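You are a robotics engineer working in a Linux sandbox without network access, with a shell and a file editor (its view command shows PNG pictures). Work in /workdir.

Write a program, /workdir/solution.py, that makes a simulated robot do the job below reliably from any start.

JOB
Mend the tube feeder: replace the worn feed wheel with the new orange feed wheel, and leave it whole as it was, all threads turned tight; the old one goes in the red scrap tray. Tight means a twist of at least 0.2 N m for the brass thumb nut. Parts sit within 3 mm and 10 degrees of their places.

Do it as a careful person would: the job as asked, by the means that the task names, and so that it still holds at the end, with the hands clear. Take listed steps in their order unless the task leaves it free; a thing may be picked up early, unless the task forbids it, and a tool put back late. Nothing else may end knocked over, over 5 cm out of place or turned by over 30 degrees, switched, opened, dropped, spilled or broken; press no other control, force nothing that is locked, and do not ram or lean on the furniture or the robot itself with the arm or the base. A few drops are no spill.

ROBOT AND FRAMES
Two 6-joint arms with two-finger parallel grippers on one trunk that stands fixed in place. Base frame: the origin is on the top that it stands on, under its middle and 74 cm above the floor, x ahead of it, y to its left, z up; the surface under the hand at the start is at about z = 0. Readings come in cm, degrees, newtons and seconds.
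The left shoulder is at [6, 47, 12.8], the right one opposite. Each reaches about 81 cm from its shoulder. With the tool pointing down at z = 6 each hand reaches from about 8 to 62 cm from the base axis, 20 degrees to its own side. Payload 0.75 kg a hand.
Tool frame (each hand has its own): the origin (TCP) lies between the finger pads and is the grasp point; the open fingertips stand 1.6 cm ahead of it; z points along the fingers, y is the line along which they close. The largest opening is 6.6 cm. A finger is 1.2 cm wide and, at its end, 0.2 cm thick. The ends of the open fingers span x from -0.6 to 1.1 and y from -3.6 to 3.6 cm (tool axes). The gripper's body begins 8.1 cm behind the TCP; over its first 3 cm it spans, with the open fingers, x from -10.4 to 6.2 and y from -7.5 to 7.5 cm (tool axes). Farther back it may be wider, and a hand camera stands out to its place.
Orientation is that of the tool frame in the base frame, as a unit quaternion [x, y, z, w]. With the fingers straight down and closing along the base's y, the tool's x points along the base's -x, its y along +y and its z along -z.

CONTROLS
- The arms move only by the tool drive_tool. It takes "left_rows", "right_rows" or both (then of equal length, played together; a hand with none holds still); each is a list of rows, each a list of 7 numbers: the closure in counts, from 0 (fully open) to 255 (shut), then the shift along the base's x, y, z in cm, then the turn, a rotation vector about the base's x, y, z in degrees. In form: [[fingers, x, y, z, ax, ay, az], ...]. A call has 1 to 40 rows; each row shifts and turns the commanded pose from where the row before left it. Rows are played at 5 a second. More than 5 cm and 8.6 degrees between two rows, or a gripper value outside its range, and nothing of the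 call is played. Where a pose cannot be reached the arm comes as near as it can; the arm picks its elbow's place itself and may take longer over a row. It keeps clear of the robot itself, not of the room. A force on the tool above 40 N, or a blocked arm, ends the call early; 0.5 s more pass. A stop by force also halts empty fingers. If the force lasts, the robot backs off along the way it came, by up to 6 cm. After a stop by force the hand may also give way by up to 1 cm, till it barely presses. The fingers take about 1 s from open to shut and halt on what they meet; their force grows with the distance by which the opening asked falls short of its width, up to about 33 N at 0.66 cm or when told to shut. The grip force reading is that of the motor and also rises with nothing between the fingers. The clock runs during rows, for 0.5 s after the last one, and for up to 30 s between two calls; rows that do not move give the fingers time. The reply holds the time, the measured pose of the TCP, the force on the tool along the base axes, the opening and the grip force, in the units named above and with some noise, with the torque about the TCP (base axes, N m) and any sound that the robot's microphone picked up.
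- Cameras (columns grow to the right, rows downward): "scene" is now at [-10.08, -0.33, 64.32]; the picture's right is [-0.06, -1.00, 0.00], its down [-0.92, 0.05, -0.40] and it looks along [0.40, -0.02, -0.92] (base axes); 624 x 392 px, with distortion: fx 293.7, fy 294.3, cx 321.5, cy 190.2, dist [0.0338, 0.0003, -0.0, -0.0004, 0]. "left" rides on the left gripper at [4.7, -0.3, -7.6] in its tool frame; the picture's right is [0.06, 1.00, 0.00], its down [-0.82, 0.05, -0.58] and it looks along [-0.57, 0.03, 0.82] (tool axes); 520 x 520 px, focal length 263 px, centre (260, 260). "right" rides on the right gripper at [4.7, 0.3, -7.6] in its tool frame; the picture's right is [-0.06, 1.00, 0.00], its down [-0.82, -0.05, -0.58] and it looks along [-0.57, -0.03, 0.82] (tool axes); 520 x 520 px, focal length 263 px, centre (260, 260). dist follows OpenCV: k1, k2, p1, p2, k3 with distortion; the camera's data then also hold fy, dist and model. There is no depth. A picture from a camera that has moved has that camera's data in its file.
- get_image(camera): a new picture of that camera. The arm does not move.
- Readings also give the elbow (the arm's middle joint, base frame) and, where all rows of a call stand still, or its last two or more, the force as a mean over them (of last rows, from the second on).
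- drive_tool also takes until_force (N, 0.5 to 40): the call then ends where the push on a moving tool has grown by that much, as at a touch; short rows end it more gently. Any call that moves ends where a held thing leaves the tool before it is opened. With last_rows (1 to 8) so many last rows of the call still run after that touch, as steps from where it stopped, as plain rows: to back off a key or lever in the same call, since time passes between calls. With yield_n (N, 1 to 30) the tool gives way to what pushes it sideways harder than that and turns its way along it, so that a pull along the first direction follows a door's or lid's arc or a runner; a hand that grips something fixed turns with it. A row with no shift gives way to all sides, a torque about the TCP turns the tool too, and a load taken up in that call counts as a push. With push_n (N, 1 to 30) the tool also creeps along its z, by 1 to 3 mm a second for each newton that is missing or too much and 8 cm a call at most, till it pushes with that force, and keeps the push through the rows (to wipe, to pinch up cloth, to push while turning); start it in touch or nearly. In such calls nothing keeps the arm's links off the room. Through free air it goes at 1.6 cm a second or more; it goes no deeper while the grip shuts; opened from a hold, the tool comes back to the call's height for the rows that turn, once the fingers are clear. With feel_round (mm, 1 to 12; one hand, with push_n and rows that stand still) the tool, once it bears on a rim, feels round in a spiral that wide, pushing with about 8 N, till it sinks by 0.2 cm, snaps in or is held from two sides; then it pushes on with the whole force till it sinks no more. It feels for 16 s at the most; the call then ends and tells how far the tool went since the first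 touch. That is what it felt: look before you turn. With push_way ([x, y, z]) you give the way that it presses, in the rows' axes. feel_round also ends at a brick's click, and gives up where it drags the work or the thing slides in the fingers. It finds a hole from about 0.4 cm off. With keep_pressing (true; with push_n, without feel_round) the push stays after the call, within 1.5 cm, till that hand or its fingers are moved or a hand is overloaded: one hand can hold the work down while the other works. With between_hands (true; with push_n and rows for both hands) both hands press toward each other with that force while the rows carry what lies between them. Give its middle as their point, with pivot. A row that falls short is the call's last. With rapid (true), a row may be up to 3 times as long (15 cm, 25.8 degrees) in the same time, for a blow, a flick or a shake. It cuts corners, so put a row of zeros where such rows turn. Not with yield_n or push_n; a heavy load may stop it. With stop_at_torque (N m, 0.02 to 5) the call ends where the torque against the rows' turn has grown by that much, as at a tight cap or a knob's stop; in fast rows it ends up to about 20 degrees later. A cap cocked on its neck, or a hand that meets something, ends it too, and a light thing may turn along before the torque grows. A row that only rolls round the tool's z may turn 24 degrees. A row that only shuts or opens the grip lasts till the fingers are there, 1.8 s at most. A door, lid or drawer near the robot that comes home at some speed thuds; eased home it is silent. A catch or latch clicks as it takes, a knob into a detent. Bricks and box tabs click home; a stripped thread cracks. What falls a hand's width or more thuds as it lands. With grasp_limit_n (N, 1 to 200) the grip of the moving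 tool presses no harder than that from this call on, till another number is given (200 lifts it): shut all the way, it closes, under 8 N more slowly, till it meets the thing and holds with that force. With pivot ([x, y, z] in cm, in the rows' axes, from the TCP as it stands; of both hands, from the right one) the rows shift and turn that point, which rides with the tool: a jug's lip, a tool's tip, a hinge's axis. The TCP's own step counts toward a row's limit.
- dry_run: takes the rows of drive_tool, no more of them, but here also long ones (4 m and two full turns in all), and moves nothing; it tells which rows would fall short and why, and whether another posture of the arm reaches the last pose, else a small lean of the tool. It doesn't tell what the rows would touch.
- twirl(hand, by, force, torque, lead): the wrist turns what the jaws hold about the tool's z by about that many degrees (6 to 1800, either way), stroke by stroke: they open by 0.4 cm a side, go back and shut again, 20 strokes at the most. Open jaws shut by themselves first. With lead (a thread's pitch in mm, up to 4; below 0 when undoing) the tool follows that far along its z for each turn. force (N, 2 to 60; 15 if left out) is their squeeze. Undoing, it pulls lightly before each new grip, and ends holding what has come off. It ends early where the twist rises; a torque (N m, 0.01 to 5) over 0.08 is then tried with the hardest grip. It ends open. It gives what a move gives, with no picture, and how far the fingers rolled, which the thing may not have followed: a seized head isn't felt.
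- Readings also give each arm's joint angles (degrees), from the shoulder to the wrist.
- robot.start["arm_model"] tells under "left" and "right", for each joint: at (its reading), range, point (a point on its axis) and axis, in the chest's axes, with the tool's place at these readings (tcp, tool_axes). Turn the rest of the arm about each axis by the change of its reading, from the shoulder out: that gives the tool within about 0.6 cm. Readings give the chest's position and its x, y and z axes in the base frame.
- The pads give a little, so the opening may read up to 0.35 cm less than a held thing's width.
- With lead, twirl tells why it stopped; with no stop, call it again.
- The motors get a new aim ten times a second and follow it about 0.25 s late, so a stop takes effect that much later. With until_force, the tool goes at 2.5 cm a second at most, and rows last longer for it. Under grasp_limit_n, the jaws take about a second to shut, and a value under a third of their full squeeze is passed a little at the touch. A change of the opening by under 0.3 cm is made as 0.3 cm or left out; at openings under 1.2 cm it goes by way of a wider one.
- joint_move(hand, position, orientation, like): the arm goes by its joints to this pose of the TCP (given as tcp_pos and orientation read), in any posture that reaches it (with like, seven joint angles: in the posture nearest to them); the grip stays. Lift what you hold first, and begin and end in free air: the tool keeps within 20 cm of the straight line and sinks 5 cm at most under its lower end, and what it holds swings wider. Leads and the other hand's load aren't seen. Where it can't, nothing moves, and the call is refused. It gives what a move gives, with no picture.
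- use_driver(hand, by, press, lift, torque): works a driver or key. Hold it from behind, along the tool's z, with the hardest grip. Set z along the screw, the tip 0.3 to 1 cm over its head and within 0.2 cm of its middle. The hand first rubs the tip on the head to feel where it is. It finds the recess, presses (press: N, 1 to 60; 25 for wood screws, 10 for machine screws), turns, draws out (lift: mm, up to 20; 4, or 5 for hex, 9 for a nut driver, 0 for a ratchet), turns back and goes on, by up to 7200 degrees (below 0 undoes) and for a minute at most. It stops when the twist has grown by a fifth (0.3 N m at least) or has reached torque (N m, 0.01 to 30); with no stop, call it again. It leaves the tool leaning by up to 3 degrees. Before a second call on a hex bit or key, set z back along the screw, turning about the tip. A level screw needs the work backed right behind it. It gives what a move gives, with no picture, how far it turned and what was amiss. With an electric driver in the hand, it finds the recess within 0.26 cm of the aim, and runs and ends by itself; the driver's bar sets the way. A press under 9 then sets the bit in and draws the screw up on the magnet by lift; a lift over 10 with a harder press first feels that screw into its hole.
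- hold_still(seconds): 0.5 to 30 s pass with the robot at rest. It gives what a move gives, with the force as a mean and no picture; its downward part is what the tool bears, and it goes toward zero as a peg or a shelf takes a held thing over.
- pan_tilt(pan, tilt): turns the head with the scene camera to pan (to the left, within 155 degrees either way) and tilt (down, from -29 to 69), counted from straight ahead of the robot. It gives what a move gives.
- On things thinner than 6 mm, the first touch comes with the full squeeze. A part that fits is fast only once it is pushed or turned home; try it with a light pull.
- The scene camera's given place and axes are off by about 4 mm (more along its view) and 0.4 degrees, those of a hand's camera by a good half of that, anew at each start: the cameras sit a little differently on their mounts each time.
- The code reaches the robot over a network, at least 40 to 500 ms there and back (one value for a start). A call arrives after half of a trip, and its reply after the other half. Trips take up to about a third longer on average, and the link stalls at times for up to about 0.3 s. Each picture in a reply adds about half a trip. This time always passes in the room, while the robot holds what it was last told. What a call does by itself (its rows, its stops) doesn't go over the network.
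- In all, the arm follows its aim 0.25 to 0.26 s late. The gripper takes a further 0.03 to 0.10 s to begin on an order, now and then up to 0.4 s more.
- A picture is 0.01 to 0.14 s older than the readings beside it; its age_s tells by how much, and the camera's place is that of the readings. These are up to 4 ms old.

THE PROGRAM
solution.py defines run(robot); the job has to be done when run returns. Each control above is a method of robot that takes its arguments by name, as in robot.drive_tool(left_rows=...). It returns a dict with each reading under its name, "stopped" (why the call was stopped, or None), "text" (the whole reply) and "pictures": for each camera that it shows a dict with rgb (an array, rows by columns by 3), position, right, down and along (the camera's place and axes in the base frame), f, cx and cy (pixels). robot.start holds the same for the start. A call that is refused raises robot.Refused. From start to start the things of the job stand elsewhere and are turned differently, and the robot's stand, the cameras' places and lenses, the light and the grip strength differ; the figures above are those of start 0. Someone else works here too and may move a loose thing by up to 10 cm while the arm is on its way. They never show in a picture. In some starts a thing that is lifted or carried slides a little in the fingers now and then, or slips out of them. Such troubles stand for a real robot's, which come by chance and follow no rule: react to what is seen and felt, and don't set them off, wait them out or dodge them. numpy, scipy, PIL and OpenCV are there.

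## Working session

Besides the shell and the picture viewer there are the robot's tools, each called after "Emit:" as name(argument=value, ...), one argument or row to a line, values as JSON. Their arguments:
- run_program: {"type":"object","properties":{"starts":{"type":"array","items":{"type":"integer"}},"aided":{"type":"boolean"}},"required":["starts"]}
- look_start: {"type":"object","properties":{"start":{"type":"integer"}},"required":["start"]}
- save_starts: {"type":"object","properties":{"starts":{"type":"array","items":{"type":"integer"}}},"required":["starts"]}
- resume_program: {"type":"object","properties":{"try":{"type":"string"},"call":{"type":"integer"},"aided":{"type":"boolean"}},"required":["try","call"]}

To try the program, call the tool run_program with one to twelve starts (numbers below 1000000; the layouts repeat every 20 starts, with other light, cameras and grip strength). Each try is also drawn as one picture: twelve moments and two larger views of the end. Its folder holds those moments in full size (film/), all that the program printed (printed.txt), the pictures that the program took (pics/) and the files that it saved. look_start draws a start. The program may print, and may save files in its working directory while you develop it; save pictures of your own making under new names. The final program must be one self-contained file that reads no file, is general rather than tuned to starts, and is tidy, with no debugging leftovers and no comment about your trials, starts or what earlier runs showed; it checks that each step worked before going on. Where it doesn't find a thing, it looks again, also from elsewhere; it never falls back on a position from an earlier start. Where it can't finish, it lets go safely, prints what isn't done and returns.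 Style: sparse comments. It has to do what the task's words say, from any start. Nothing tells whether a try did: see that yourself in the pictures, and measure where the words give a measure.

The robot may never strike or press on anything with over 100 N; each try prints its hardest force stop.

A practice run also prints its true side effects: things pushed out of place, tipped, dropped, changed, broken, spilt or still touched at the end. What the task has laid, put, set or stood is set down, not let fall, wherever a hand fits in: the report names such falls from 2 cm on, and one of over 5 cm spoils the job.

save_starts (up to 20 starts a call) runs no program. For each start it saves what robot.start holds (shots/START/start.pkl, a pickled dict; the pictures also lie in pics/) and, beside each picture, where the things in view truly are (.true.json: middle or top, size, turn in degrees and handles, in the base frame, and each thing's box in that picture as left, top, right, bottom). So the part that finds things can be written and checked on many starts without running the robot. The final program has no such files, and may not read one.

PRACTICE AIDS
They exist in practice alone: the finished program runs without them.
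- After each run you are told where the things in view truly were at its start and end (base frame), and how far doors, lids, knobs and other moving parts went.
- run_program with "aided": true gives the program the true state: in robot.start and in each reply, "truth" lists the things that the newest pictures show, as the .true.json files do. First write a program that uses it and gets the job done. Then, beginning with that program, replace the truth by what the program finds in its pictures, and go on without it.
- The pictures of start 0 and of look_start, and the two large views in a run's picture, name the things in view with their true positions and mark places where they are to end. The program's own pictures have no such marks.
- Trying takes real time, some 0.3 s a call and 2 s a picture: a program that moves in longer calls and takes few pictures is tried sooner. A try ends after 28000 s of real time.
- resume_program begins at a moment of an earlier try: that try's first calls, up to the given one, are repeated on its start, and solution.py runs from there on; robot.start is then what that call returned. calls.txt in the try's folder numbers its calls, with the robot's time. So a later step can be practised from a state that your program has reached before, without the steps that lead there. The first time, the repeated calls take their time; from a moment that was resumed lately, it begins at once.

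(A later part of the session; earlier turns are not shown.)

View /workdir/runs/010_start18/film.png

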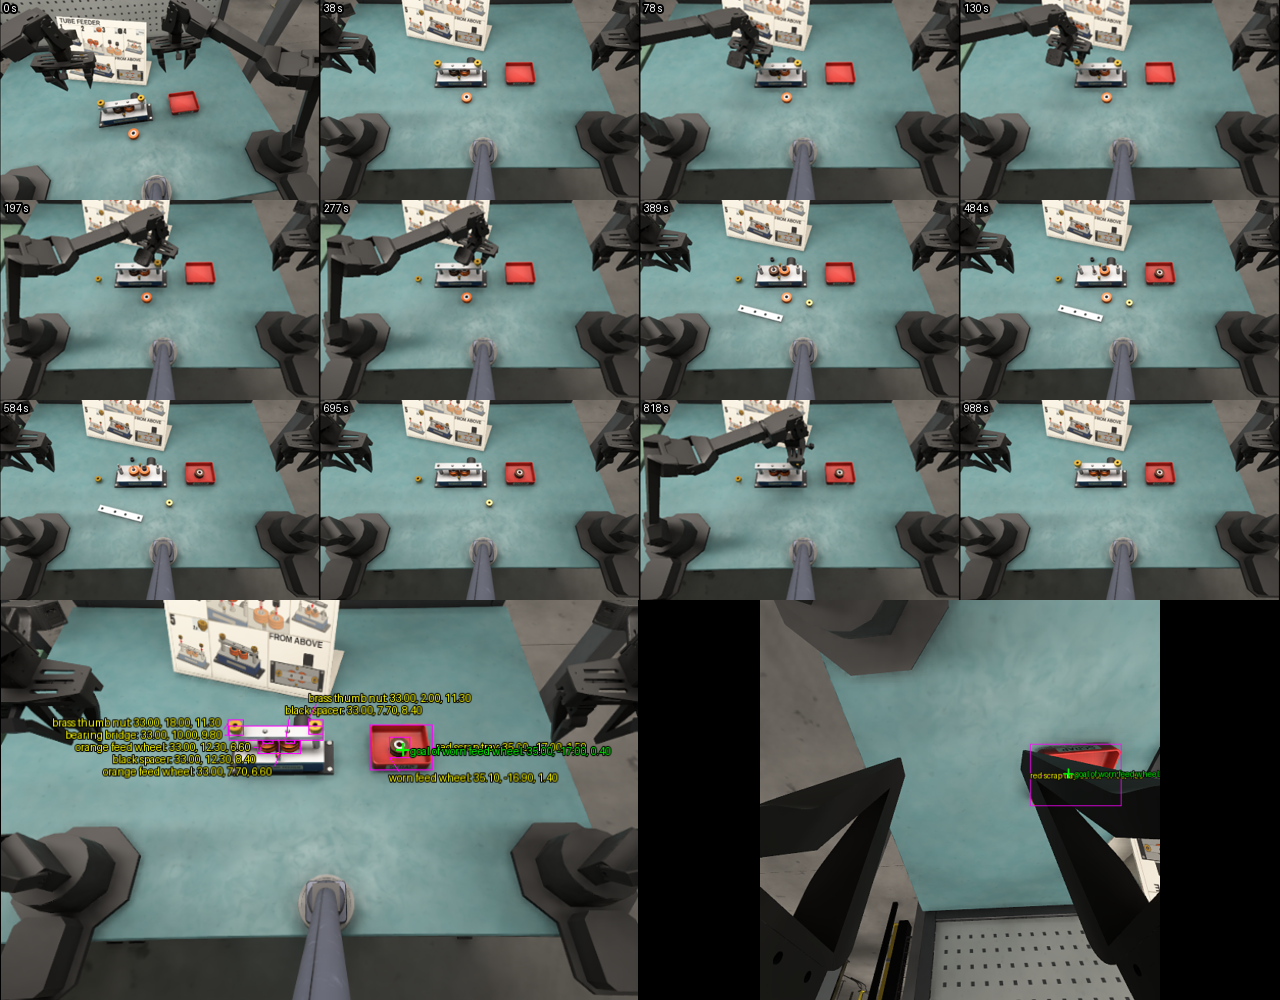

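```bash
cd /workdir && ls && wc -l src/*.py dev/*.py && cat src/10_vision.py src/20_models.py
```

```text
__pycache__
build.sh
dev
pics
runs
shots
solution.py
src
start0
view
   287 src/10_vision.py
   186 src/20_models.py
    94 src/25_find.py
    37 src/30_kin.py
   232 src/40_arm.py
    71 src/50_room.py
   151 src/60_bench.py
   156 src/65_plan.py
   316 src/70_job.py
    13 src/90_run.py
     6 dev/all_scenes.py
    28 dev/ba0.py
    53 dev/ba1.py
    30 dev/ba2.py
    22 dev/cmd1.py
     7 dev/cmd2.py
    17 dev/cmd3.py
     9 dev/cmd4.py
    21 dev/cmd5.py
    20 dev/cmd6.py
    13 dev/col1.py
    24 dev/dv.py
    20 dev/fing.py
    49 dev/fing2.py
    27 dev/fr1.py
    22 dev/geo1.py
    31 dev/kin1.py
    24 dev/parts1.py
    40 dev/plan1.py
    36 dev/rec.py
    26 dev/scene1.py
    24 dev/shape1.py
    13 dev/show.py
    56 dev/t_dis.py
    31 dev/t_fric.py
    75 dev/t_thr.py
  2267 total
"""Mends the tube feeder: nuts, bridge and spacer off, the worn wheel into the tray, the new wheel on, all back."""
from collections import namedtuple
from functools import lru_cache

import cv2
import numpy as np
from scipy.spatial.transform import Rotation

X, Y, Z = np.eye(3)
DOWN = np.diag([-1.0, 1.0, -1.0])
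norm = np.linalg.norm


def turn(degrees):
    return Rotation.from_rotvec(np.radians(degrees)).as_matrix()


def turn_of(R):
    return np.degrees(Rotation.from_matrix(R).as_rotvec())


def pose(p=(0, 0, 0), R=np.eye(3)):
    T = np.eye(4)
    T[:3, :3], T[:3, 3] = R, p
    return T


def inv(T):
    return pose(-T[:3, :3].T @ T[:3, 3], T[:3, :3].T)


def apply(T, P):
    return np.asarray(P, float) @ T[:3, :3].T + T[:3, 3]


def wrap(angle, period=360.0):
    return (angle + period / 2) % period - period / 2


def yaw_of(T):
    return np.degrees(np.arctan2(-T[0, 1], T[1, 1]))


def tilt_of(T):
    return np.degrees(np.arccos(min(abs(T[2, 2]), 1.0)))


def spun(T, degrees):
    return T @ pose(R=turn(degrees * Z))


def raised(T, by):
    return pose(by * Z) @ T


def level(T, z=None):
    """The nearest upright pose."""
    return pose((*T[:2, 3], T[2, 3] if z is None else z), turn(yaw_of(T) * Z))


def upright(p, yaw):
    """The pose of a tool that points straight down."""
    return pose(p, turn(yaw * Z) @ DOWN)


def gap_between(A, B):
    """The shift (cm) and turn (degrees) in base axes that take pose A to pose B."""
    return np.r_[B[:3, 3] - A[:3, 3], turn_of(B[:3, :3] @ A[:3, :3].T)]


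def moved(T, gap):
    return pose(T[:3, 3] + gap[:3], turn(gap[3:]) @ T[:3, :3])


def apart(A, B):
    return norm(A[:2, 3] - B[:2, 3])


# ---------------------------------------------------------------- pictures and edge fitting

Fit = namedtuple("Fit", "pose share count doubt")


class Picture:
    def __init__(self, data):
        self.rgb = np.ascontiguousarray(data["rgb"][..., :3])
        self.soft = cv2.GaussianBlur(self.rgb.astype(np.float32), (0, 0), 0.7)
        self.f = np.array([data["f"], data.get("fy", data["f"])])
        self.c = np.array([data["cx"], data["cy"]]) - 0.5
        self.k1 = data["dist"][0] if "dist" in data else 0.0
        u, _, v = np.linalg.svd(np.array([data["right"], data["down"], data["along"]]).T)
        self.given = pose(data["position"], u @ v)
        self.free = np.zeros(self.rgb.shape[:2], np.uint8)
        self.free[3:-3, 3:-3] = 1

    def pixels(self, Q):
        n = Q[..., :2] / np.maximum(Q[..., 2:], 0.3)
        return n * (1 + self.k1 * np.minimum((n * n).sum(-1, keepdims=True), 3)) * self.f + self.c

    def rays(self, uv):
        d = n = (np.asarray(uv, float) - self.c) / self.f
        for _ in range(4):
            n = d / (1 + self.k1 * (n * n).sum(-1, keepdims=True))
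        return np.concatenate([n, np.ones_like(n[..., :1])], -1)

    def shows(self, uv):
        h, w = self.free.shape
        u = np.clip(np.rint(uv[..., 0]), 0, w - 1).astype(int)
        v = np.clip(np.rint(uv[..., 1]), 0, h - 1).astype(int)
        return self.free[v, u] > 0

    def colours(self, uv):
        flat = uv.reshape(len(uv), -1, 2).astype(np.float32)
        out = cv2.remap(self.soft, flat, None, cv2.INTER_LINEAR, borderMode=cv2.BORDER_REPLICATE)
        return out.reshape(uv.shape[:-1] + (3,))


def edge_rows(P, along, inward, tint):
    """One row an edge point: place, direction, the way into the face, the colour that grows that way."""
    P = np.atleast_2d(P)
    return np.hstack([np.broadcast_to(np.asarray(a, float), P.shape) for a in (P, along, inward, tint)])


def line(a, b, inward, tint, gap=0.3):
    a, b = np.asarray(a, float), np.asarray(b, float)
    n = max(1, int(norm(b - a) / gap))
    s = (np.arange(n)[:, None] + 0.5) / n
    return edge_rows(a + s * (b - a), (b - a) / norm(b - a), inward, tint)


def circle(centre, radius, tint, n=48):
    a = np.arange(n) * 2 * np.pi / n
    out = np.c_[np.cos(a), np.sin(a), 0 * a]
    return edge_rows(centre + radius * out, np.cross(Z, out), -out, tint)


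def polygon(corners, tint, gap=0.3):
    corners = np.asarray(corners, float)
    return np.vstack([line(a, b, np.cross(Z, b - a) / norm(b - a), tint, gap)
                      for a, b in zip(corners, np.roll(corners, -1, 0))])


def hexagon(centre, radius, yaw=0.0):
    a = np.radians(yaw + 60 * np.arange(6))
    return centre + radius * np.c_[np.cos(a), np.sin(a), 0 * a]


def rectangle(x, y, z):
    return [(x, y, z), (-x, y, z), (-x, -y, z), (x, -y, z)]


def flanks(a, b, radius, eye, tint, gap=0.3):
    """The two outlines of a cylinder from a to b."""
    a, b = np.asarray(a, float), np.asarray(b, float)
    axis = (b - a) / norm(b - a)
    v = eye - a - (eye - a) @ axis * axis
    c = min(radius / max(norm(v), 1e-6), 1.0)
    v = v / max(norm(v), 1e-6)
    outs = [c * v + s * np.sqrt(1 - c * c) * np.cross(axis, v) for s in (-1, 1)]
    return np.vstack([line(a + radius * o, b + radius * o, -o, tint, gap) for o in outs])


def hidden(P, eye, boxes=(), rods=()):
    """Which points lie behind boxes (low, high) or upright rods (x, y, radius, foot, top)."""
    d = eye - P
    d = d / norm(d, axis=1, keepdims=True)
    d[np.abs(d) < 1e-9] = 1e-9
    out = np.zeros(len(P), bool)
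    for low, high in boxes:
        a, b = (np.add(low, 0.02) - P) / d, (np.subtract(high, 0.02) - P) / d
        out |= np.maximum(np.minimum(a, b).max(1), 0.03) < np.maximum(a, b).min(1)
    for x, y, radius, foot, top in rods:
        q = P[:, :2] - (x, y)
        a, b = (d[:, :2] ** 2).sum(1), (q * d[:, :2]).sum(1)
        root = np.sqrt(np.maximum(b * b - a * ((q * q).sum(1) - (radius - 0.02) ** 2), 0))
        lo, hi = (foot + 0.02 - P[:, 2]) / d[:, 2], (top - 0.02 - P[:, 2]) / d[:, 2]
        enter = np.maximum(np.maximum((-b - root) / a, np.minimum(lo, hi)), 0.03)
        out |= enter < np.minimum((-b + root) / a, np.maximum(lo, hi))
    return out


def project_edges(pic, T, E):
    """The rows that show in the picture, with their pixels and inward normals; T is model to camera."""
    Q = apply(T, E[:, :3])
    uv = pic.pixels(Q)
    t = pic.pixels(apply(T, E[:, :3] + 0.01 * E[:, 3:6])) - uv
    w = pic.pixels(apply(T, E[:, :3] + 0.01 * E[:, 6:9])) - uv
    n = np.c_[-t[:, 1], t[:, 0]] / np.maximum(norm(t, axis=1, keepdims=True), 1e-9)
    n *= np.where((n * w).sum(1, keepdims=True) < 0, -1, 1)
    keep = (Q[:, 2] > 2) & pic.shows(uv)
    return E[keep], uv[keep], n[keep]


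def edge_profiles(pic, E, uv, n, reach):
    s = np.arange(-reach - 2, reach + 3.0)
    t = np.c_[n[:, 1], -n[:, 0]]
    grid = uv[:, None, None] + s[:, None, None] * n[:, None, None] + np.array([-1.2, 0, 1.2])[:, None] * t[:, None, None]
    colour = pic.colours(grid).mean(2)
    slope = (colour[:, 2:] - colour[:, :-2]) / 2
    tinted = (slope * E[:, None, 9:]).sum(2)
    plain = ~E[:, 9:].any(1)
    tinted[plain] = norm(slope[plain], axis=2) / 1.73
    return tinted


def match_edges(pic, E, uv, n, spread):
    """For each edge point, the offset along its normal to the best edge nearby, and its strength."""
    reach = int(2.5 * spread + 1.5)
    g = edge_profiles(pic, E, uv, n, reach)
    a, b, c = g[:, :-2], g[:, 1:-1], g[:, 2:]
    offset = np.arange(-reach, reach + 1) + np.clip((c - a) / np.maximum(2 * (2 * b - a - c), 1e-6), -0.5, 0.5)
    merit = np.where((b >= a) & (b >= c), np.maximum(b - 2, 0), 0) * np.exp(-0.5 * (offset / (1.5 * spread)) ** 2)
    i, k = np.arange(len(E)), merit.argmax(1)
    return offset[i, k], np.where(merit[i, k] > 0, np.minimum((b[i, k] - 2) / 8, 1), 0)


def fit_edges(pic, T, model, spreads=(4, 2.5, 1.5, 1, 0.7), slack=(2, 2, 2, 8, 8, 8), about=(0, 0, 0), prior=None):
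    """Move a model (a function of the eye's place) onto the picture's edges.

    slack: how far it may shift (cm) and turn (degrees) from prior, in its own axes.
    Returns the model-to-camera pose, the share of edge points that fit, their number and the pose's covariance.
    """
    centre = pose(about)
    prior = T if prior is None else prior
    stiff = np.diag(1 / np.square(slack))
    moves = [pose(0.01 * a) for a in np.eye(3)] + [centre @ pose(R=turn(0.01 * a)) @ inv(centre) for a in np.eye(3)]
    for spread in spreads:
        E, uv, n = project_edges(pic, T, model(inv(T)[:3, 3]))
        if len(E) < 8:
            return Fit(T, 0.0, 0.0, np.linalg.inv(stiff))
        offset, strength = match_edges(pic, E, uv, n, spread)
        goal = uv + n * offset[:, None]
        J = np.array([((pic.pixels(apply(T @ m, E[:, :3])) - uv) * n).sum(1) for m in moves]).T / 0.01
        for _ in range(3):
            r = ((goal - pic.pixels(apply(T, E[:, :3]))) * n).sum(1)
            w = 0.3 * strength / (1 + (r / spread) ** 2) ** 2 / spread ** 2
            D = inv(prior @ centre) @ T @ centre
            away = np.r_[D[:3, 3], turn_of(D[:3, :3])]
            doubt = np.linalg.inv(J.T @ (J * w[:, None]) + stiff)
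            step = doubt @ (J.T @ (w * r) - stiff @ away)
            T = T @ centre @ pose(step[:3], turn(step[3:])) @ inv(centre)
    r = ((goal - pic.pixels(apply(T, E[:, :3]))) * n).sum(1)
    count = float((np.minimum(2 * strength, 1) * np.exp(-0.5 * (r / 0.8) ** 2)).sum())
    return Fit(T, count / len(E), count, doubt)


def best_of(fits):
    return max(fits, key=lambda fit: fit.count)


def search_edges(pic, T, model, reach=44, rolls=(-9, -6, -3, 0, 3, 6, 9), scales=(0.94, 1, 1.06), keep=5):
    """Likely model-to-camera poses, from sliding the model's edges over the picture."""
    small = cv2.resize(cv2.GaussianBlur(pic.soft, (0, 0), 1.0), None, fx=0.5, fy=0.5, interpolation=cv2.INTER_AREA)
    gx, gy = (cv2.Sobel(small, cv2.CV_32F, *d, scale=1 / 8) for d in ((1, 0), (0, 1)))
    free = cv2.resize(pic.free, small.shape[1::-1], interpolation=cv2.INTER_NEAREST)
    m = reach // 2
    maps = {}

    def response(tint, way):
        if (tint, way) not in maps:
            a = way * np.pi / 6
            along, across = ((gx * c + gy * s) @ np.float32(tint)
                             for c, s in ((np.cos(a), np.sin(a)), (-np.sin(a), np.cos(a))))
            g = np.clip((along - np.abs(across) - 1) / 8, 0, 1).astype(np.float32) * free
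            g = cv2.GaussianBlur(cv2.dilate(g, np.ones((3, 3), np.uint8)), (0, 0), 0.8)
            maps[tint, way] = np.pad(g - cv2.blur(g, (21, 21)), 2 * m)
        return maps[tint, way]

    E = model(inv(T)[:3, 3])
    E = E[E[:, 9:].any(1)]
    E = project_edges(pic, T, E)[0]
    if len(E) < 8:
        return []
    middle = apply(T, E[:, :3]).mean(0)
    found = []
    for roll in rolls:
        for scale in scales:
            S = pose(middle * (scale - 1)) @ pose(R=turn(roll * middle / norm(middle))) @ T
            rows, uv, n = project_edges(pic, S, E)
            total = np.zeros((2 * m + 1, 2 * m + 1), np.float32)
            ways = np.rint(np.arctan2(n[:, 1], n[:, 0]) * 6 / np.pi).astype(int) % 12
            for row, (u, v), way in zip(rows, np.rint((uv - 0.5) / 2).astype(int) + m, ways):
                total += response(tuple(row[9:]), way)[v:v + 2 * m + 1, u:u + 2 * m + 1]
            v, u = np.unravel_index(total.argmax(), total.shape)
            a, b = middle / norm(middle), pic.rays(pic.pixels(middle) + 2.0 * np.array([u - m, v - m]))
            found.append((total[v, u], pose(R=turn(np.degrees(np.cross(a, b / norm(b))))) @ S))
    return [S for _, S in sorted(found, key=lambda x: -x[0])[:keep]]


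# ---------------------------------------------------------------- shapes (cm)

BRIGHT, DARK, PLAIN = (0.33, 0.33, 0.33), (-0.33, -0.33, -0.33), (0, 0, 0)
METAL, BLACK = (0.7, 0.15, 0.15), (0, -0.5, -0.5)
ORANGE, BRASS, RED = (0.8, 0, -0.8), (0.5, 0.3, -0.8), (0.6, -0.4, -0.4)

FINGER = np.array([(0.91, 0.02, 1.64), (-0.08, 0.0, 1.55), (-2.6, 0.7, -5.3), (1.95, 2.6, -3.85)])
FINGER_HULLS = ([(0.91, 0, 1.66), (-0.1, 0, 1.58), (-2.8, 0.7, -5.8), (-2.2, 0.6, -6.6), (2.1, 0.8, -4.0), (2.1, 3.0, -4.6), (-2.5, 3, -6)],
                [(2.15, 0.7, -3.7), (2.15, 3.9, -3.7), (2.6, 0.7, -4.6), (2.6, 3.9, -4.6), (-2.8, 0.7, -6.0), (-2.8, 6, -6.0), (-2.8, 0.7, -7), (1.5, 0.7, -7), (1.5, 6, -6.5)])


def finger_edges(width):
    rows = []
    for side in (1, -1):
        near, far, knee, heel = (FINGER + (0, width / 2, 0)) * (1, side, 1)
        rows += [line(near + 0.1 * (far - near), near + 0.9 * (far - near), side * Y, DARK, 0.12),
                 line(far + 0.03 * (knee - far), far + 0.8 * (knee - far), side * Y, DARK, 0.2),
                 line(near + 0.03 * (heel - near), near + 0.7 * (heel - near), -X, DARK, 0.17)]
    return np.vstack(rows)


def mask_out(pic, T, points, margin):
    Q = apply(T, points)
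    a, b = Q[Q[:, 2] > 1][:, None], Q[Q[:, 2] <= 1]
    if not len(a):
        return
    cuts = a + (b - a) * (a[..., 2:] - 1) / (a[..., 2:] - b[:, 2:])
    hull = cv2.convexHull(np.rint(pic.pixels(np.vstack([a[:, 0], cuts.reshape(-1, 3)]))).astype(np.int32))
    cv2.fillConvexPoly(pic.free, hull, 0)
    cv2.polylines(pic.free, [hull], True, 0, 2 * margin)


def mask_fingers(pic, mount, width):
    for side in (1, -1):
        for hull in FINGER_HULLS:
            mask_out(pic, inv(mount), (np.array(hull) + (0, width / 2, 0)) * (1, side, 1), 4)


# The feeder's frame: origin on the table under its middle, y along the bridge, the motor toward +x.
POST, SHAFT, DECK = 8.0, 2.3, 5.0
BODY = [((-4.15, -9.66, 4.6), (4.15, 9.66, DECK)), ((-4, -9.5, 0), (4, 9.5, 4.7)), ((4, -6.4, 0.5), (11, -2.6, 4.3)),
        ((2.9, -0.38, 5), (4.1, 0.38, 6.3)), ((-4.1, -0.38, 5), (-2.9, 0.38, 6.3))]


def feeder_edges(eye, good, parts):
    """good: the y of the wheel that stays; parts: the loose parts that are on the feeder."""
    rows = [polygon(rectangle(4.153, 9.665, DECK), METAL), flanks((6, -4.5, 2.37), (9.5, -4.5, 2.37), 2.08, eye, BLACK),
            circle((0, good, 7.6), 2.2, ORANGE), flanks((0, good, 7.7), (0, good, 9.1), 1.0, eye, DARK, 0.15)]
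    corners = np.array(rectangle(4.51, 11.81, 0.0))
    for a, b in zip(corners, np.roll(corners, -1, 0)):
        inward = np.cross(Z, b - a) / norm(b - a)
        rows.append(line(a, b, Z, BLACK) if (eye - a) @ inward < 0 else line(a + 0.77 * Z, b + 0.77 * Z, inward, BLACK))
    rows += [polygon(hexagon(np.array(p), 0.63), BRIGHT, 0.2) for p in rectangle(3.61, 10.91, 1.19)]
    boxes, rods = list(BODY), [(0, good, 2.17, 5.6, 7.6), (0, good, 1.0, 7.6, 9.2)]
    for s in (1, -1):
        rows += [flanks((3.5 * s - 0.5, 0, 6.54), (3.5 * s + 0.5, 0, 6.54), 0.44, eye, BRASS, 0.2),
                 flanks((0, POST * s, 5.2), (0, POST * s, 9.2), 0.79, eye, PLAIN)]
        rods.append((0, POST * s, 0.78, DECK, 9.3))
    for part in parts:
        x, y, z = part.home
        if part.shape is BRIDGE:
            boxes.append(((-1.37, -9.46, 9.3), (1.37, 9.46, 10.3)))
            if not part.handled:
                rows.append(polygon(rectangle(1.366, 9.462, 10.3), PLAIN))
        elif part.shape is NUT:
            rows += [circle((x, y, z + 1), 1.352, BRASS), circle((x, y, z + 1), 0.493, DARK, 20)]
            rods += [(x, y, 1.35, z - 0.3, z + 1), (x, y, 0.8, z - 1, z - 0.3)]
        else:
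            rods.append((x, y, part.shape.radius - 0.03, z - part.shape.half[2], z + part.shape.half[2]))
    E = np.vstack(rows)
    return E[~hidden(E[:, :3], eye, boxes, rods)]


def drum(eye, radius, foot, top, tint, rim=None, n=48):
    """The outline of a cylinder along z and the rim of the end that faces the eye."""
    rows = [flanks(foot * Z, top * Z, radius, eye, tint, 0.15)]
    for z, facing in ((top, eye[2] > top), (foot, eye[2] < foot)):
        E = circle(z * Z, rim or radius, tint, n)
        near = ((eye - E[:, :3]) * E[:, 6:9]).sum(1) < 0
        if facing:
            E[near, 9:] = 0
        rows.append(E if facing else E[near])
    return np.vstack(rows)


def nut_edges(eye):
    E = [drum(eye, 1.39, -0.3, 1.0, BRASS, 1.36), drum(eye, 0.75, -1.0, -0.3, BRASS, n=24)]
    if abs(eye[2]) > 1:
        E.append(circle(np.sign(eye[2]) * Z, 0.493, DARK, 24))
    E = np.vstack(E)
    return E[~hidden(E[:, :3], eye, rods=[(0, 0, 1.35, -0.3, 1.0), (0, 0, 0.75, -1.0, -0.2)])]


def spacer_edges(eye):
    E = [drum(eye, 1.0, -0.8, 0.8, DARK, 0.98, 40)]
    if abs(eye[2]) > 0.8:
        E.append(circle(np.sign(eye[2]) * 0.8 * Z, 0.5, PLAIN, 20))
    return np.vstack(E)


def wheel_edges(eye, tint=ORANGE, bore=True):
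    face = np.sign(eye[2]) * Z
    E = [drum(eye, 2.2, -1.0, 1.0, tint, 2.18, 64)]
    if abs(eye[2]) > 1:
        E.append(circle(face, 1.2, (0, 0.3, 0.7), 40))
        if bore:
            E.append(polygon(hexagon(face, 0.77, 30), DARK, 0.12))
    return np.vstack(E)


def worn_edges(eye):
    return wheel_edges(eye, BLACK, False)


def bridge_edges(eye):
    corners = np.array(rectangle(1.38, 9.48, 0.5))
    rows = [polygon(corners, PLAIN, 0.25)] + [circle((0, y, 0.5), 0.55, PLAIN, 24) for y in (-POST, -SHAFT, SHAFT, POST)]
    return np.vstack(rows)


def tray_edges(eye):
    corners = np.array(rectangle(5.5, 6.5, 1.5))
    sides = [(a, b, np.cross(Z, b - a) / norm(b - a)) for a, b in zip(corners, np.roll(corners, -1, 0))]
    return np.vstack([line(0.9 * a + 0.1 * b, 0.1 * a + 0.9 * b, inward, RED) for a, b, inward in sides])


# The leaflet's frame: origin in the middle of its lower edge, y along that edge; it leans toward +x.
SHEET = np.array([(0, 21, 0), (0, -21, 0), (13.4, -21, 26.5), (13.4, 21, 26.5)])


def leaflet_edges(eye):
    middle = SHEET.mean(0)
    return np.vstack([line(a, b, (middle - (a + b) / 2) / 15, BRIGHT, 0.6) for a, b in zip(SHEET, np.roll(SHEET, -1, 0))])


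def ramp(value, low, high):
    return np.clip((value - low) / (high - low), 0, 1)


# How well a pixel suits a thing, from its log colour against the table's: redder, yellower, lighter.
COLOURS = {
    "table": lambda r, y, l: ramp(abs(r), 0.2, 0.12) * ramp(abs(y), 0.14, 0.07),
    "other": lambda r, y, l: np.maximum(ramp(abs(r), 0.1, 0.18), ramp(abs(y), 0.07, 0.14)),
    "orange": lambda r, y, l: ramp(r, 0.3, 0.5) * ramp(y, 0.14, 0.28) * ramp(y - r, 0.3, 0.1) * ramp(r + l, -0.1, 0.1),
    "brown": lambda r, y, l: ramp(r, 0.2, 0.35) * ramp(y, 0.03, 0.12) * ramp(y - r, 0.1, -0.05) * ramp(r + l, 0.35, 0.1),
    "brass": lambda r, y, l: ramp(r, 0.1, 0.2) * ramp(y - 0.6 * r + 0.5 * np.maximum(l - 0.2, 0), 0.05, 0.25),
    "red": lambda r, y, l: ramp(r, 0.4, 0.65) * ramp(y - 0.2 * r, 0.1, 0),
    "black": lambda r, y, l: ramp(l, -0.25, -0.55) * ramp(r, 0.05, 0.13) * ramp(r, 0.55, 0.4) * ramp(abs(y), 0.25, 0.15),
    "pale": lambda r, y, l: ramp(r, 0.08, 0.17) * ramp(r, 0.55, 0.4) * ramp(abs(y), 0.25, 0.15) * ramp(l, -0.5, -0.2),
}


def outline(half, radius, z, gap):
    """Points round a rectangle with rounded corners, about gap apart."""
    points = []
    for k, corner in enumerate(rectangle(*half[:2], z)):
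        a = np.radians(90 * k + np.linspace(0, 90, int(radius / gap * 1.6) + 2))
        points.append(corner + radius * np.c_[np.cos(a), np.sin(a), 0 * a])
    points = np.vstack(points)
    return np.vstack([np.linspace(a, b, int(np.ceil(norm(b - a) / gap - 1e-6)), endpoint=False)
                      for a, b in zip(points, np.roll(points, -1, 0))])


class Shape:
    """An upright prism with rounded corners. hold: how far over its middle the TCP takes it; pin: the top of its pin."""

    def __init__(self, edges, colour, half, radius, face, period=0, hold=0.0, pin=0.0, tries=(0,)):
        self.edges, self.colour, self.half, self.radius = edges, colour, np.array(half, float), radius
        self.period, self.hold, self.pin, self.tries = period, hold, pin, tries
        self.width = 2 * (half[0] + radius)
        gap = 0.6 + 0.12 * half[1]
        self.face = outline(np.maximum(self.half - face, 0), max(radius - face, 0), half[2], gap)
        self.ring = outline(half, radius + 0.5 + 0.5 * half[2], 0, 1.3 * gap)
        self.hull = np.vstack([outline(half, radius, z, 1.2) for z in (-half[2], half[2])])


NUT = Shape(nut_edges, "brass", (0, 0, 1), 1.4, 0.45, hold=1.25, pin=11.2)
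BRIDGE = Shape(bridge_edges, "pale", (1.4, 9.5, 0.5), 0, 0.5, period=180, hold=1.25, pin=11.2)
SPACER = Shape(spacer_edges, "black", (0, 0, 0.8), 1.0, 0.35, hold=1.1, pin=10.4)
WORN = Shape(worn_edges, "brown", (0, 0, 1), 2.2, 0.5, hold=1.0, pin=10.4)
WHEEL = Shape(wheel_edges, "orange", (0, 0, 1), 2.2, 0.5, period=60, hold=1.0, pin=10.4, tries=(0, 20, 40))
TRAY = Shape(tray_edges, "red", (4.5, 5.5, 1.5), 1.0, 0.7, period=180, tries=(0, 90))
FEEDER = Shape(None, "other", (4.15, 9.66, 2.5), 0, 0.6, period=180)
FEEDER.ring = outline((4.5, 11.8), 1.5, -1, 2.0)
```

```bash
cd /workdir && cat src/25_find.py src/30_kin.py src/40_arm.py
```

```text
# ---------------------------------------------------------------- finding things on the table

BENCH = (-4, 52), (-48, 48)


def grid(xs, ys, step, z):
    x, y = np.meshgrid(np.arange(*xs, step), np.arange(*ys, step))
    return np.c_[x.ravel(), y.ravel(), np.full(x.size, z)]


class View:
    """A picture with the camera's best known pose, and its colours against the table's."""

    def __init__(self, pic, cam):
        self.pic, self.cam = pic, cam
        logs = np.log(pic.soft + 8)
        tones = np.dstack([logs[..., 0] - logs[..., 1], logs[..., 1] - logs[..., 2], logs[..., 1]])
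        samples, seen = self.sample(tones, grid(*BENCH, 1.0, 0))
        samples = samples[seen]
        teal = samples[samples[:, 0] < np.percentile(samples[:, 0], 20) + 0.08] if len(samples) else tones[0]
        self.tones = np.moveaxis(tones - np.median(teal, 0), 2, 0)
        self.maps = {}

    def sample(self, image, P):
        Q = apply(inv(self.cam), P)
        uv = self.pic.pixels(Q)
        u, v = (np.clip(np.rint(uv[..., i]), 0, image.shape[1 - i] - 1).astype(int) for i in (0, 1))
        return image[v, u], (self.pic.free[v, u] > 0) & (Q[..., 2] > 2)

    def mean(self, colour, P, unseen=0.0, least=0.35):
        """How well each row of points suits a colour; rows that hardly show get unseen."""
        if colour not in self.maps:
            self.maps[colour] = COLOURS[colour](*self.tones)
        values, seen = self.sample(self.maps[colour], P)
        return np.where(seen.mean(-1) > least, (values * seen).sum(-1) / np.maximum(seen.sum(-1), 1), unseen)

    def hide(self, points, margin=1):
        mask_out(self.pic, inv(self.cam), points, margin)

    def scan(self, shape, places, keep=3):
        """The likeliest poses of an upright thing among these places, as (score, pose)."""
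        inner = shape.face if shape.half[1] == 0 else shape.face[::4] * (0.5, 0.1, 1)
        places = places[self.mean(shape.colour, places[:, None] + inner) > 0.3]
        yaws = np.arange(0, 180, 5.0) if shape.half[1] else [0.0]
        scores = np.zeros((len(places), len(yaws)))
        for k, yaw in enumerate(yaws):
            face, ring = (places[:, None] + points @ turn(yaw * Z).T for points in (shape.face, shape.ring))
            scores[:, k] = self.mean(shape.colour, face) * self.mean("table", ring, 0.5)
        found = []
        while len(found) < keep and scores.size and scores.max() > 0.2:
            i, k = np.unravel_index(scores.argmax(), scores.shape)
            near = norm(places - places[i], axis=1) < shape.width * 0.7
            peak = near & (scores[:, k] > scores[i, k] - 0.04)
            found.append((scores[i, k], pose(places[peak].mean(0), turn(yaws[k] * Z))))
            scores[near] = 0
        return found

    def fit(self, edges, T, slack, spreads=(4, 2.5, 1.5, 1, 0.7), about=(0, 0, 0)):
        fit = fit_edges(self.pic, inv(self.cam) @ T, edges, spreads, slack, about)
        return fit._replace(pose=self.cam @ fit.pose)

    def find(self, shape, last=None, radius=100):
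        """The pose of a thing that stands on the table within radius of its last pose, or None."""
        places = grid(*BENCH, 0.6 if shape.half[1] else 0.3, shape.half[2])
        if last is not None:
            places = places[norm(places[:, :2] - last[:2, 3], axis=1) < radius]
        best, found = 0.0, None
        for score, T in self.scan(shape, places):
            px = self.pic.f[0] / norm(T[:3, 3] - self.cam[:3, 3])
            spreads = [s for s in (7, 4, 2.5, 1.5, 1, 0.7) if s < 0.42 * px]
            fit = best_of(self.fit(shape.edges, spun(T, yaw), (0.7, 0.7, 0.25, 1, 1, 10), spreads) for yaw in shape.tries)
            say("  find", shape.colour, round(score, 2), round(fit.share, 2), int(fit.count), fit.pose[:3, 3], round(yaw_of(fit.pose), 1))
            if score > 0.35 and fit.share > 0.4 and score * fit.share > best:
                best, found = score * fit.share, level(fit.pose)
        if found is None or last is None:
            return found
        change = yaw_of(found) - yaw_of(last)
        return spun(found, (wrap(change, shape.period) if shape.period else 0) - change)

    def leaflet(self):
        up = SHEET[3] - SHEET[0]
        inside = np.array([(0, y, 0) + s * up for y in (-20, -10, 0, 10, 20) for s in (0.03, 0.3, 0.6)])
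        outside = np.array([(-1.5, y, 0) for y in np.linspace(-20, 20, 9)] + [(1, y, 2) for y in (-22.5, -22.5, 22.5, 22.5)])
        places, found = grid((10, 75), (-45, 45), 1.0, 0), []
        for yaw in range(-45, 46, 3):
            a, b = (places[:, None] + points @ turn(yaw * Z).T for points in (inside, outside))
            scores = self.mean("pale", a) * self.mean("table", b)
            found.append((scores.max(), pose(places[scores.argmax()], turn(yaw * Z))))
        found = [T for score, T in sorted(found, key=lambda x: -x[0])[:12] if score > 0.4]
        if not found:
            return None
        return level(best_of(self.fit(leaflet_edges, T, (1.5, 1.5, 0.2, 0.5, 0.5, 3)) for T in found).pose, 0)


# ---------------------------------------------------------------- arm geometry

class Chain:
    def __init__(self, start, side):
        model = start["arm_model"][side]
        self.used = [i for i, (low, high) in enumerate(model["range"]) if high > low]
        self.at, self.limits, self.points, axes = (
            np.array(model[key], float)[self.used] for key in ("at", "range", "point", "axis"))
        self.axes = axes / norm(axes, axis=1, keepdims=True)
        self.chest = pose(start["chest position"])
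        u, _, v = np.linalg.svd(np.array(model["tool_axes"]).T)
        self.tool = pose(model["tcp"], u @ v)
        self.shoulder = apply(self.chest, self.points[1])

    def forward(self, q):
        """The tool's pose and its change for a degree of each joint."""
        T, axes, points = self.chest, [], []
        for axis, point, R in zip(self.axes, self.points, turn(self.axes * (q - self.at)[:, None])):
            axes.append(T[:3, :3] @ axis)
            points.append(apply(T, point))
            T = T @ pose(point - R @ point, R)
        T = T @ self.tool
        return T, np.vstack([np.radians(np.cross(axes, T[:3, 3] - np.array(points))).T, np.array(axes).T])

    def solve(self, goal, q):
        """The joint angles near q for a pose, and whether they reach it."""
        q = np.array(q, float)
        for _ in range(40):
            T, J = self.forward(q)
            gap = gap_between(T, goal)
            if norm(gap) < 1e-3:
                return q, True
            step = np.linalg.solve(J.T @ J + 1e-5 * np.eye(6), J.T @ gap)
            q += step * min(1, 20 / np.abs(step).max())
        return q, False


# ---------------------------------------------------------------- one arm

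class Trouble(Exception):
    """A step can't be done."""


class Lost(Trouble):
    """The held part has left the fingers."""


def counts(width):
    return int(round(np.interp(width, (0, 1.0, 1.9, 3.0, 4.0, 5.0, 6.6), (255, 220, 180, 140, 100, 60, 0))))


class Arm:
    """Moves by true poses: joint offsets are learnt from pictures, sag and friction are fed forward."""

    PLAY = np.array([0.24, 0.62, 0.38, 0.08, 0.04, 0.22])
    REACH = 59.8

    def __init__(self, robot, side):
        self.robot, self.side = robot, side
        self.sign = 1 if side == "left" else -1
        self.chain = Chain(robot.start, side)
        self.grip = 0
        self.error = np.zeros(12)
        self.local = np.square([0.3, 0.3, 0.2, 0.4, 0.4, 0.4])
        self.doubt = np.diag(np.r_[np.square([1.5, 0.6, 0.8, 3, 3, 3]), self.local])
        self.mount = self.part = None
        self.rest = upright((20, 35 * self.sign, 26), 0)
        self.take(robot.start)
        self.last_seen = self.read
        self.slack, self.sag = np.zeros(6), np.array([0, -0.5, -0.75, 0, 0, 0])
        self.aim = self.chain.forward(self.q + self.sag)[0]
        if norm(turn_of(self.aim[:3, :3] @ DOWN.T)) < 3:
            self.aim[:3, :3] = DOWN
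        self.sag = self.chain.solve(self.aim, self.q)[0] - self.q

    def take(self, reply):
        side = self.side
        self.read = pose(reply[side + "_tcp_pos"], Rotation.from_quat(reply[side + "_orientation"]).as_matrix())
        self.q = self.chain.solve(self.read, np.array(reply[side + "_joint angles"])[self.chain.used])[0]
        self.width = reply[side + "_gripper_width"]
        self.push = reply[side + "_force"][2]
        self.twist = -float(np.dot(reply[side + "_torque"], self.read[:3, 2]))

    def true_at(self, q):
        return moved(self.chain.forward(q + self.error[:6])[0], self.error[6:])

    @property
    def tool(self):
        return self.true_at(self.q)

    def bearing(self, p):
        return np.degrees(np.arctan2(*(p - self.chain.shoulder)[1::-1]))

    def heading(self, T):
        """The tool's yaw, counted within the wrist's range."""
        middle = self.bearing(T[:3, 3])
        return middle + wrap(yaw_of(T) - middle)

    @property
    def yaw(self):
        return self.heading(self.tool)

    def stretch(self, T):
        return norm(apply(T, (0, 0, -20)) - self.chain.shoulder)

    def within(self, T):
        """The pose, drawn toward the shoulder as far as it needs to be reached."""
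        way = (self.chain.shoulder - T[:3, 3]) * (1, 1, 0)
        while self.stretch(T) > self.REACH:
            T = pose(0.2 * way / norm(way)) @ T
        return T

    def joints_for(self, T, near):
        q, ok = self.chain.solve(moved(T, -self.error[6:]), near + self.error[:6])
        q = q - self.error[:6]
        return q, ok and bool(((q > self.chain.limits[:, 0] + 1) & (q < self.chain.limits[:, 1] - 1)).all())

    def learn(self, seen, noise):
        """Take in a tool pose seen in a picture, with its covariance."""
        step = gap_between(self.last_seen, self.read)
        travel = norm(step[:3]) + norm(step[3:]) / 20
        self.last_seen = self.read
        self.doubt[6:, 6:] += np.diag(self.local) * min(0.002 + travel / 100, 0.3)
        H = np.hstack([self.chain.forward(self.q)[1], np.eye(6)])
        K = self.doubt @ H.T @ np.linalg.inv(H @ self.doubt @ H.T + noise)
        start = self.error.copy()
        for _ in range(3):
            self.error = start + K @ (gap_between(self.tool, seen) + H @ (self.error - start))
        self.doubt = self.doubt - K @ H @ self.doubt

    def send(self, rows, free=False, **options):
        """Play rows and keep track of the commanded pose; returns why they were cut short, if they were."""
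        before, stopped = self.q, None
        for i in range(0, len(rows), 40):
            part = [[int(row[0]), *map(float, row[1:])] for row in rows[i:i + 40]]
            reply = self.robot.drive_tool(**{self.side + "_rows": part}, **options)
            self.take(reply)
            self.grip = part[-1][0]
            for row in part:
                self.aim = moved(self.aim, np.array(row[1:]))
            stopped = reply["stopped"] or ("out of reach" if "out of reach" in reply["text"] else None)
            if stopped:
                self.aim = self.chain.forward(self.q + self.sag)[0]
                break
        lag, step = self.chain.solve(self.aim, self.q)[0] - self.q, self.q - before
        self.slack = np.clip(lag - self.sag, -self.PLAY, self.PLAY)
        if free and not stopped:
            self.slack += 0.7 * (np.sign(self.slack) * self.PLAY - self.slack) * (step * np.sign(self.slack) > 0.1)
            self.sag = lag - self.slack
        if stopped and "left the tool" in stopped:
            raise Lost("it slipped out of the fingers")
        return stopped

    def jaw_rows(self, width):
        return [[counts(width), 0, 0, 0, 0, 0, 0]]

    def roll_rows(self, width, by, rise=0.0):
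        """Rows that turn the wrist's last joint alone."""
        n = int(abs(by) / 23.5) + 1
        return [[counts(width), *(-self.aim[:3, 2] * rise / n), *(-self.aim[:3, 2] * by / n)]] * n

    def rise_rows(self, width, by):
        n = int(abs(by) / 0.5) + 1
        return [[counts(width), *(-self.aim[:3, 2] * by / n), 0, 0, 0]] * n

    def jaws(self, width):
        self.send(self.jaw_rows(width) * 2)

    def between(self, A, B, step):
        spin = self.heading(B) - self.heading(A)
        gap = gap_between(moved(A, np.r_[0, 0, 0, spin * Z]), B)
        n = int(max(norm(gap[:3]) / step, (abs(spin) + norm(gap[3:])) / 7.5)) + 1
        return [moved(moved(A, np.r_[0, 0, 0, spin * s * Z]), gap * s) for s in np.arange(1, n + 1) / n]

    def commands(self, goals, step):
        """The poses to ask for, so as to go along straight lines through true poses; None where out of reach."""
        path, q = [], self.q
        for A, B in zip([self.tool, *goals], goals):
            for T in self.between(A, B, step):
                q, ok = self.joints_for(T, q)
                if not ok:
                    return None
                path.append(q)
            path.append(q)
        q, slack, poses = self.q, self.slack, []
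        for i, goal in enumerate(path):
            ahead = path[min(i + 2, len(path) - 1)] - q
            slack = slack + (np.sign(ahead) * self.PLAY - slack) * np.clip(np.abs(ahead) / 0.06, 0, 1)
            poses.append(self.chain.forward(goal + self.sag + slack)[0])
            q = goal
        return poses

    def can(self, *goals):
        poses = self.commands(goals, 4)
        if poses is None:
            return False
        poses = poses[::-(len(poses) // 40 + 1)][::-1]
        rows = [[self.grip, *map(float, gap_between(A, B))] for A, B in zip([self.aim] + poses, poses)]
        try:
            return "every row is in reach" in self.robot.dry_run(**{self.side + "_rows": rows})["text"]
        except self.robot.Refused:
            return False

    def glide(self, *goals, step=2.5, free=True):
        poses = self.commands(goals, step)
        if poses is None:
            raise Trouble(f"the {self.side} arm can't reach {goals[-1][:3, 3].round(1)}")
        rows = []
        for A, B in zip([self.aim] + poses, poses):
            gap = gap_between(A, B)
            parts = int(max(norm(gap[:3]) / 4.8, norm(gap[3:]) / 8.4)) + 1
            rows += [[self.grip, *(gap / parts)]] * parts
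        stopped = self.send(rows, free)
        if stopped:
            raise Trouble(f"the {self.side} arm was stopped: {stopped}")

    def settle(self, goal, near=0.06, height=0.15, tries=6, free=True):
        for _ in range(tries):
            gap = gap_between(self.tool, goal)
            if norm(gap[:2]) < near and abs(gap[2]) < height and norm(gap[3:]) < 0.8:
                return
            self.glide(raised(goal, -gap[2]) if abs(gap[2]) < 0.7 * height else goal, step=0.8, free=free)

    def lower(self, goal, beyond=0.5, step=0.4, force=7):
        """Go down toward goal till the tool bears on something; returns how far over the goal it rests."""
        asked = self.tool[2, 3] - goal[2, 3]
        while asked > -beyond:
            asked = max(asked - step, -beyond)
            self.glide(raised(goal, asked), step=0.3, free=False)
            left = self.tool[2, 3] - goal[2, 3]
            say("  lower", round(asked, 2), round(left, 2), self.push, gap_between(goal, self.tool)[:2])
            if left - asked > 0.6 or left - asked > 0.25 and self.push > force:
                break
        return self.tool[2, 3] - goal[2, 3]

    def relax(self):
        self.glide(self.tool, free=False)

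    def comes_up(self):
        """Pull lightly on what the fingers hold, and go back if it stays."""
        start, asked = self.tool[2, 3], 0.0
        for by in [0.8] + [0.3] * 8:
            self.send(self.rise_rows(0, by) + self.jaw_rows(0))
            asked += by
            say("  pull", round(asked, 2), round(self.tool[2, 3] - start, 2), self.push, self.width)
            if self.tool[2, 3] - start > 0.55:
                return True
            if self.push < -16:
                break
        self.send(self.rise_rows(0, -min(asked, 1.2)))
        return False

    def grips(self, part):
        return abs(self.width - part.shape.width + 0.1) < 0.4

    def picture(self):
        pic = Picture(self.robot.get_image(camera=self.side)["pictures"][self.side])
        if self.mount is None:
            given = inv(self.read) @ pic.given
            fit = fit_edges(pic, inv(given), lambda eye: finger_edges(self.width), (8, 5, 3, 2, 1, 0.7),
                            (0.2, 0.2, 0.25, 0.15, 0.15, 0.15), given[:3, 3])
            say("mount", self.side, round(fit.share, 2), gap_between(given, inv(fit.pose)))
            if fit.share < 0.5:
                raise Trouble(f"the {self.side} camera doesn't show the fingers clearly")
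            self.mount = inv(fit.pose)
        mask_fingers(pic, self.mount, self.width)
        return pic
```

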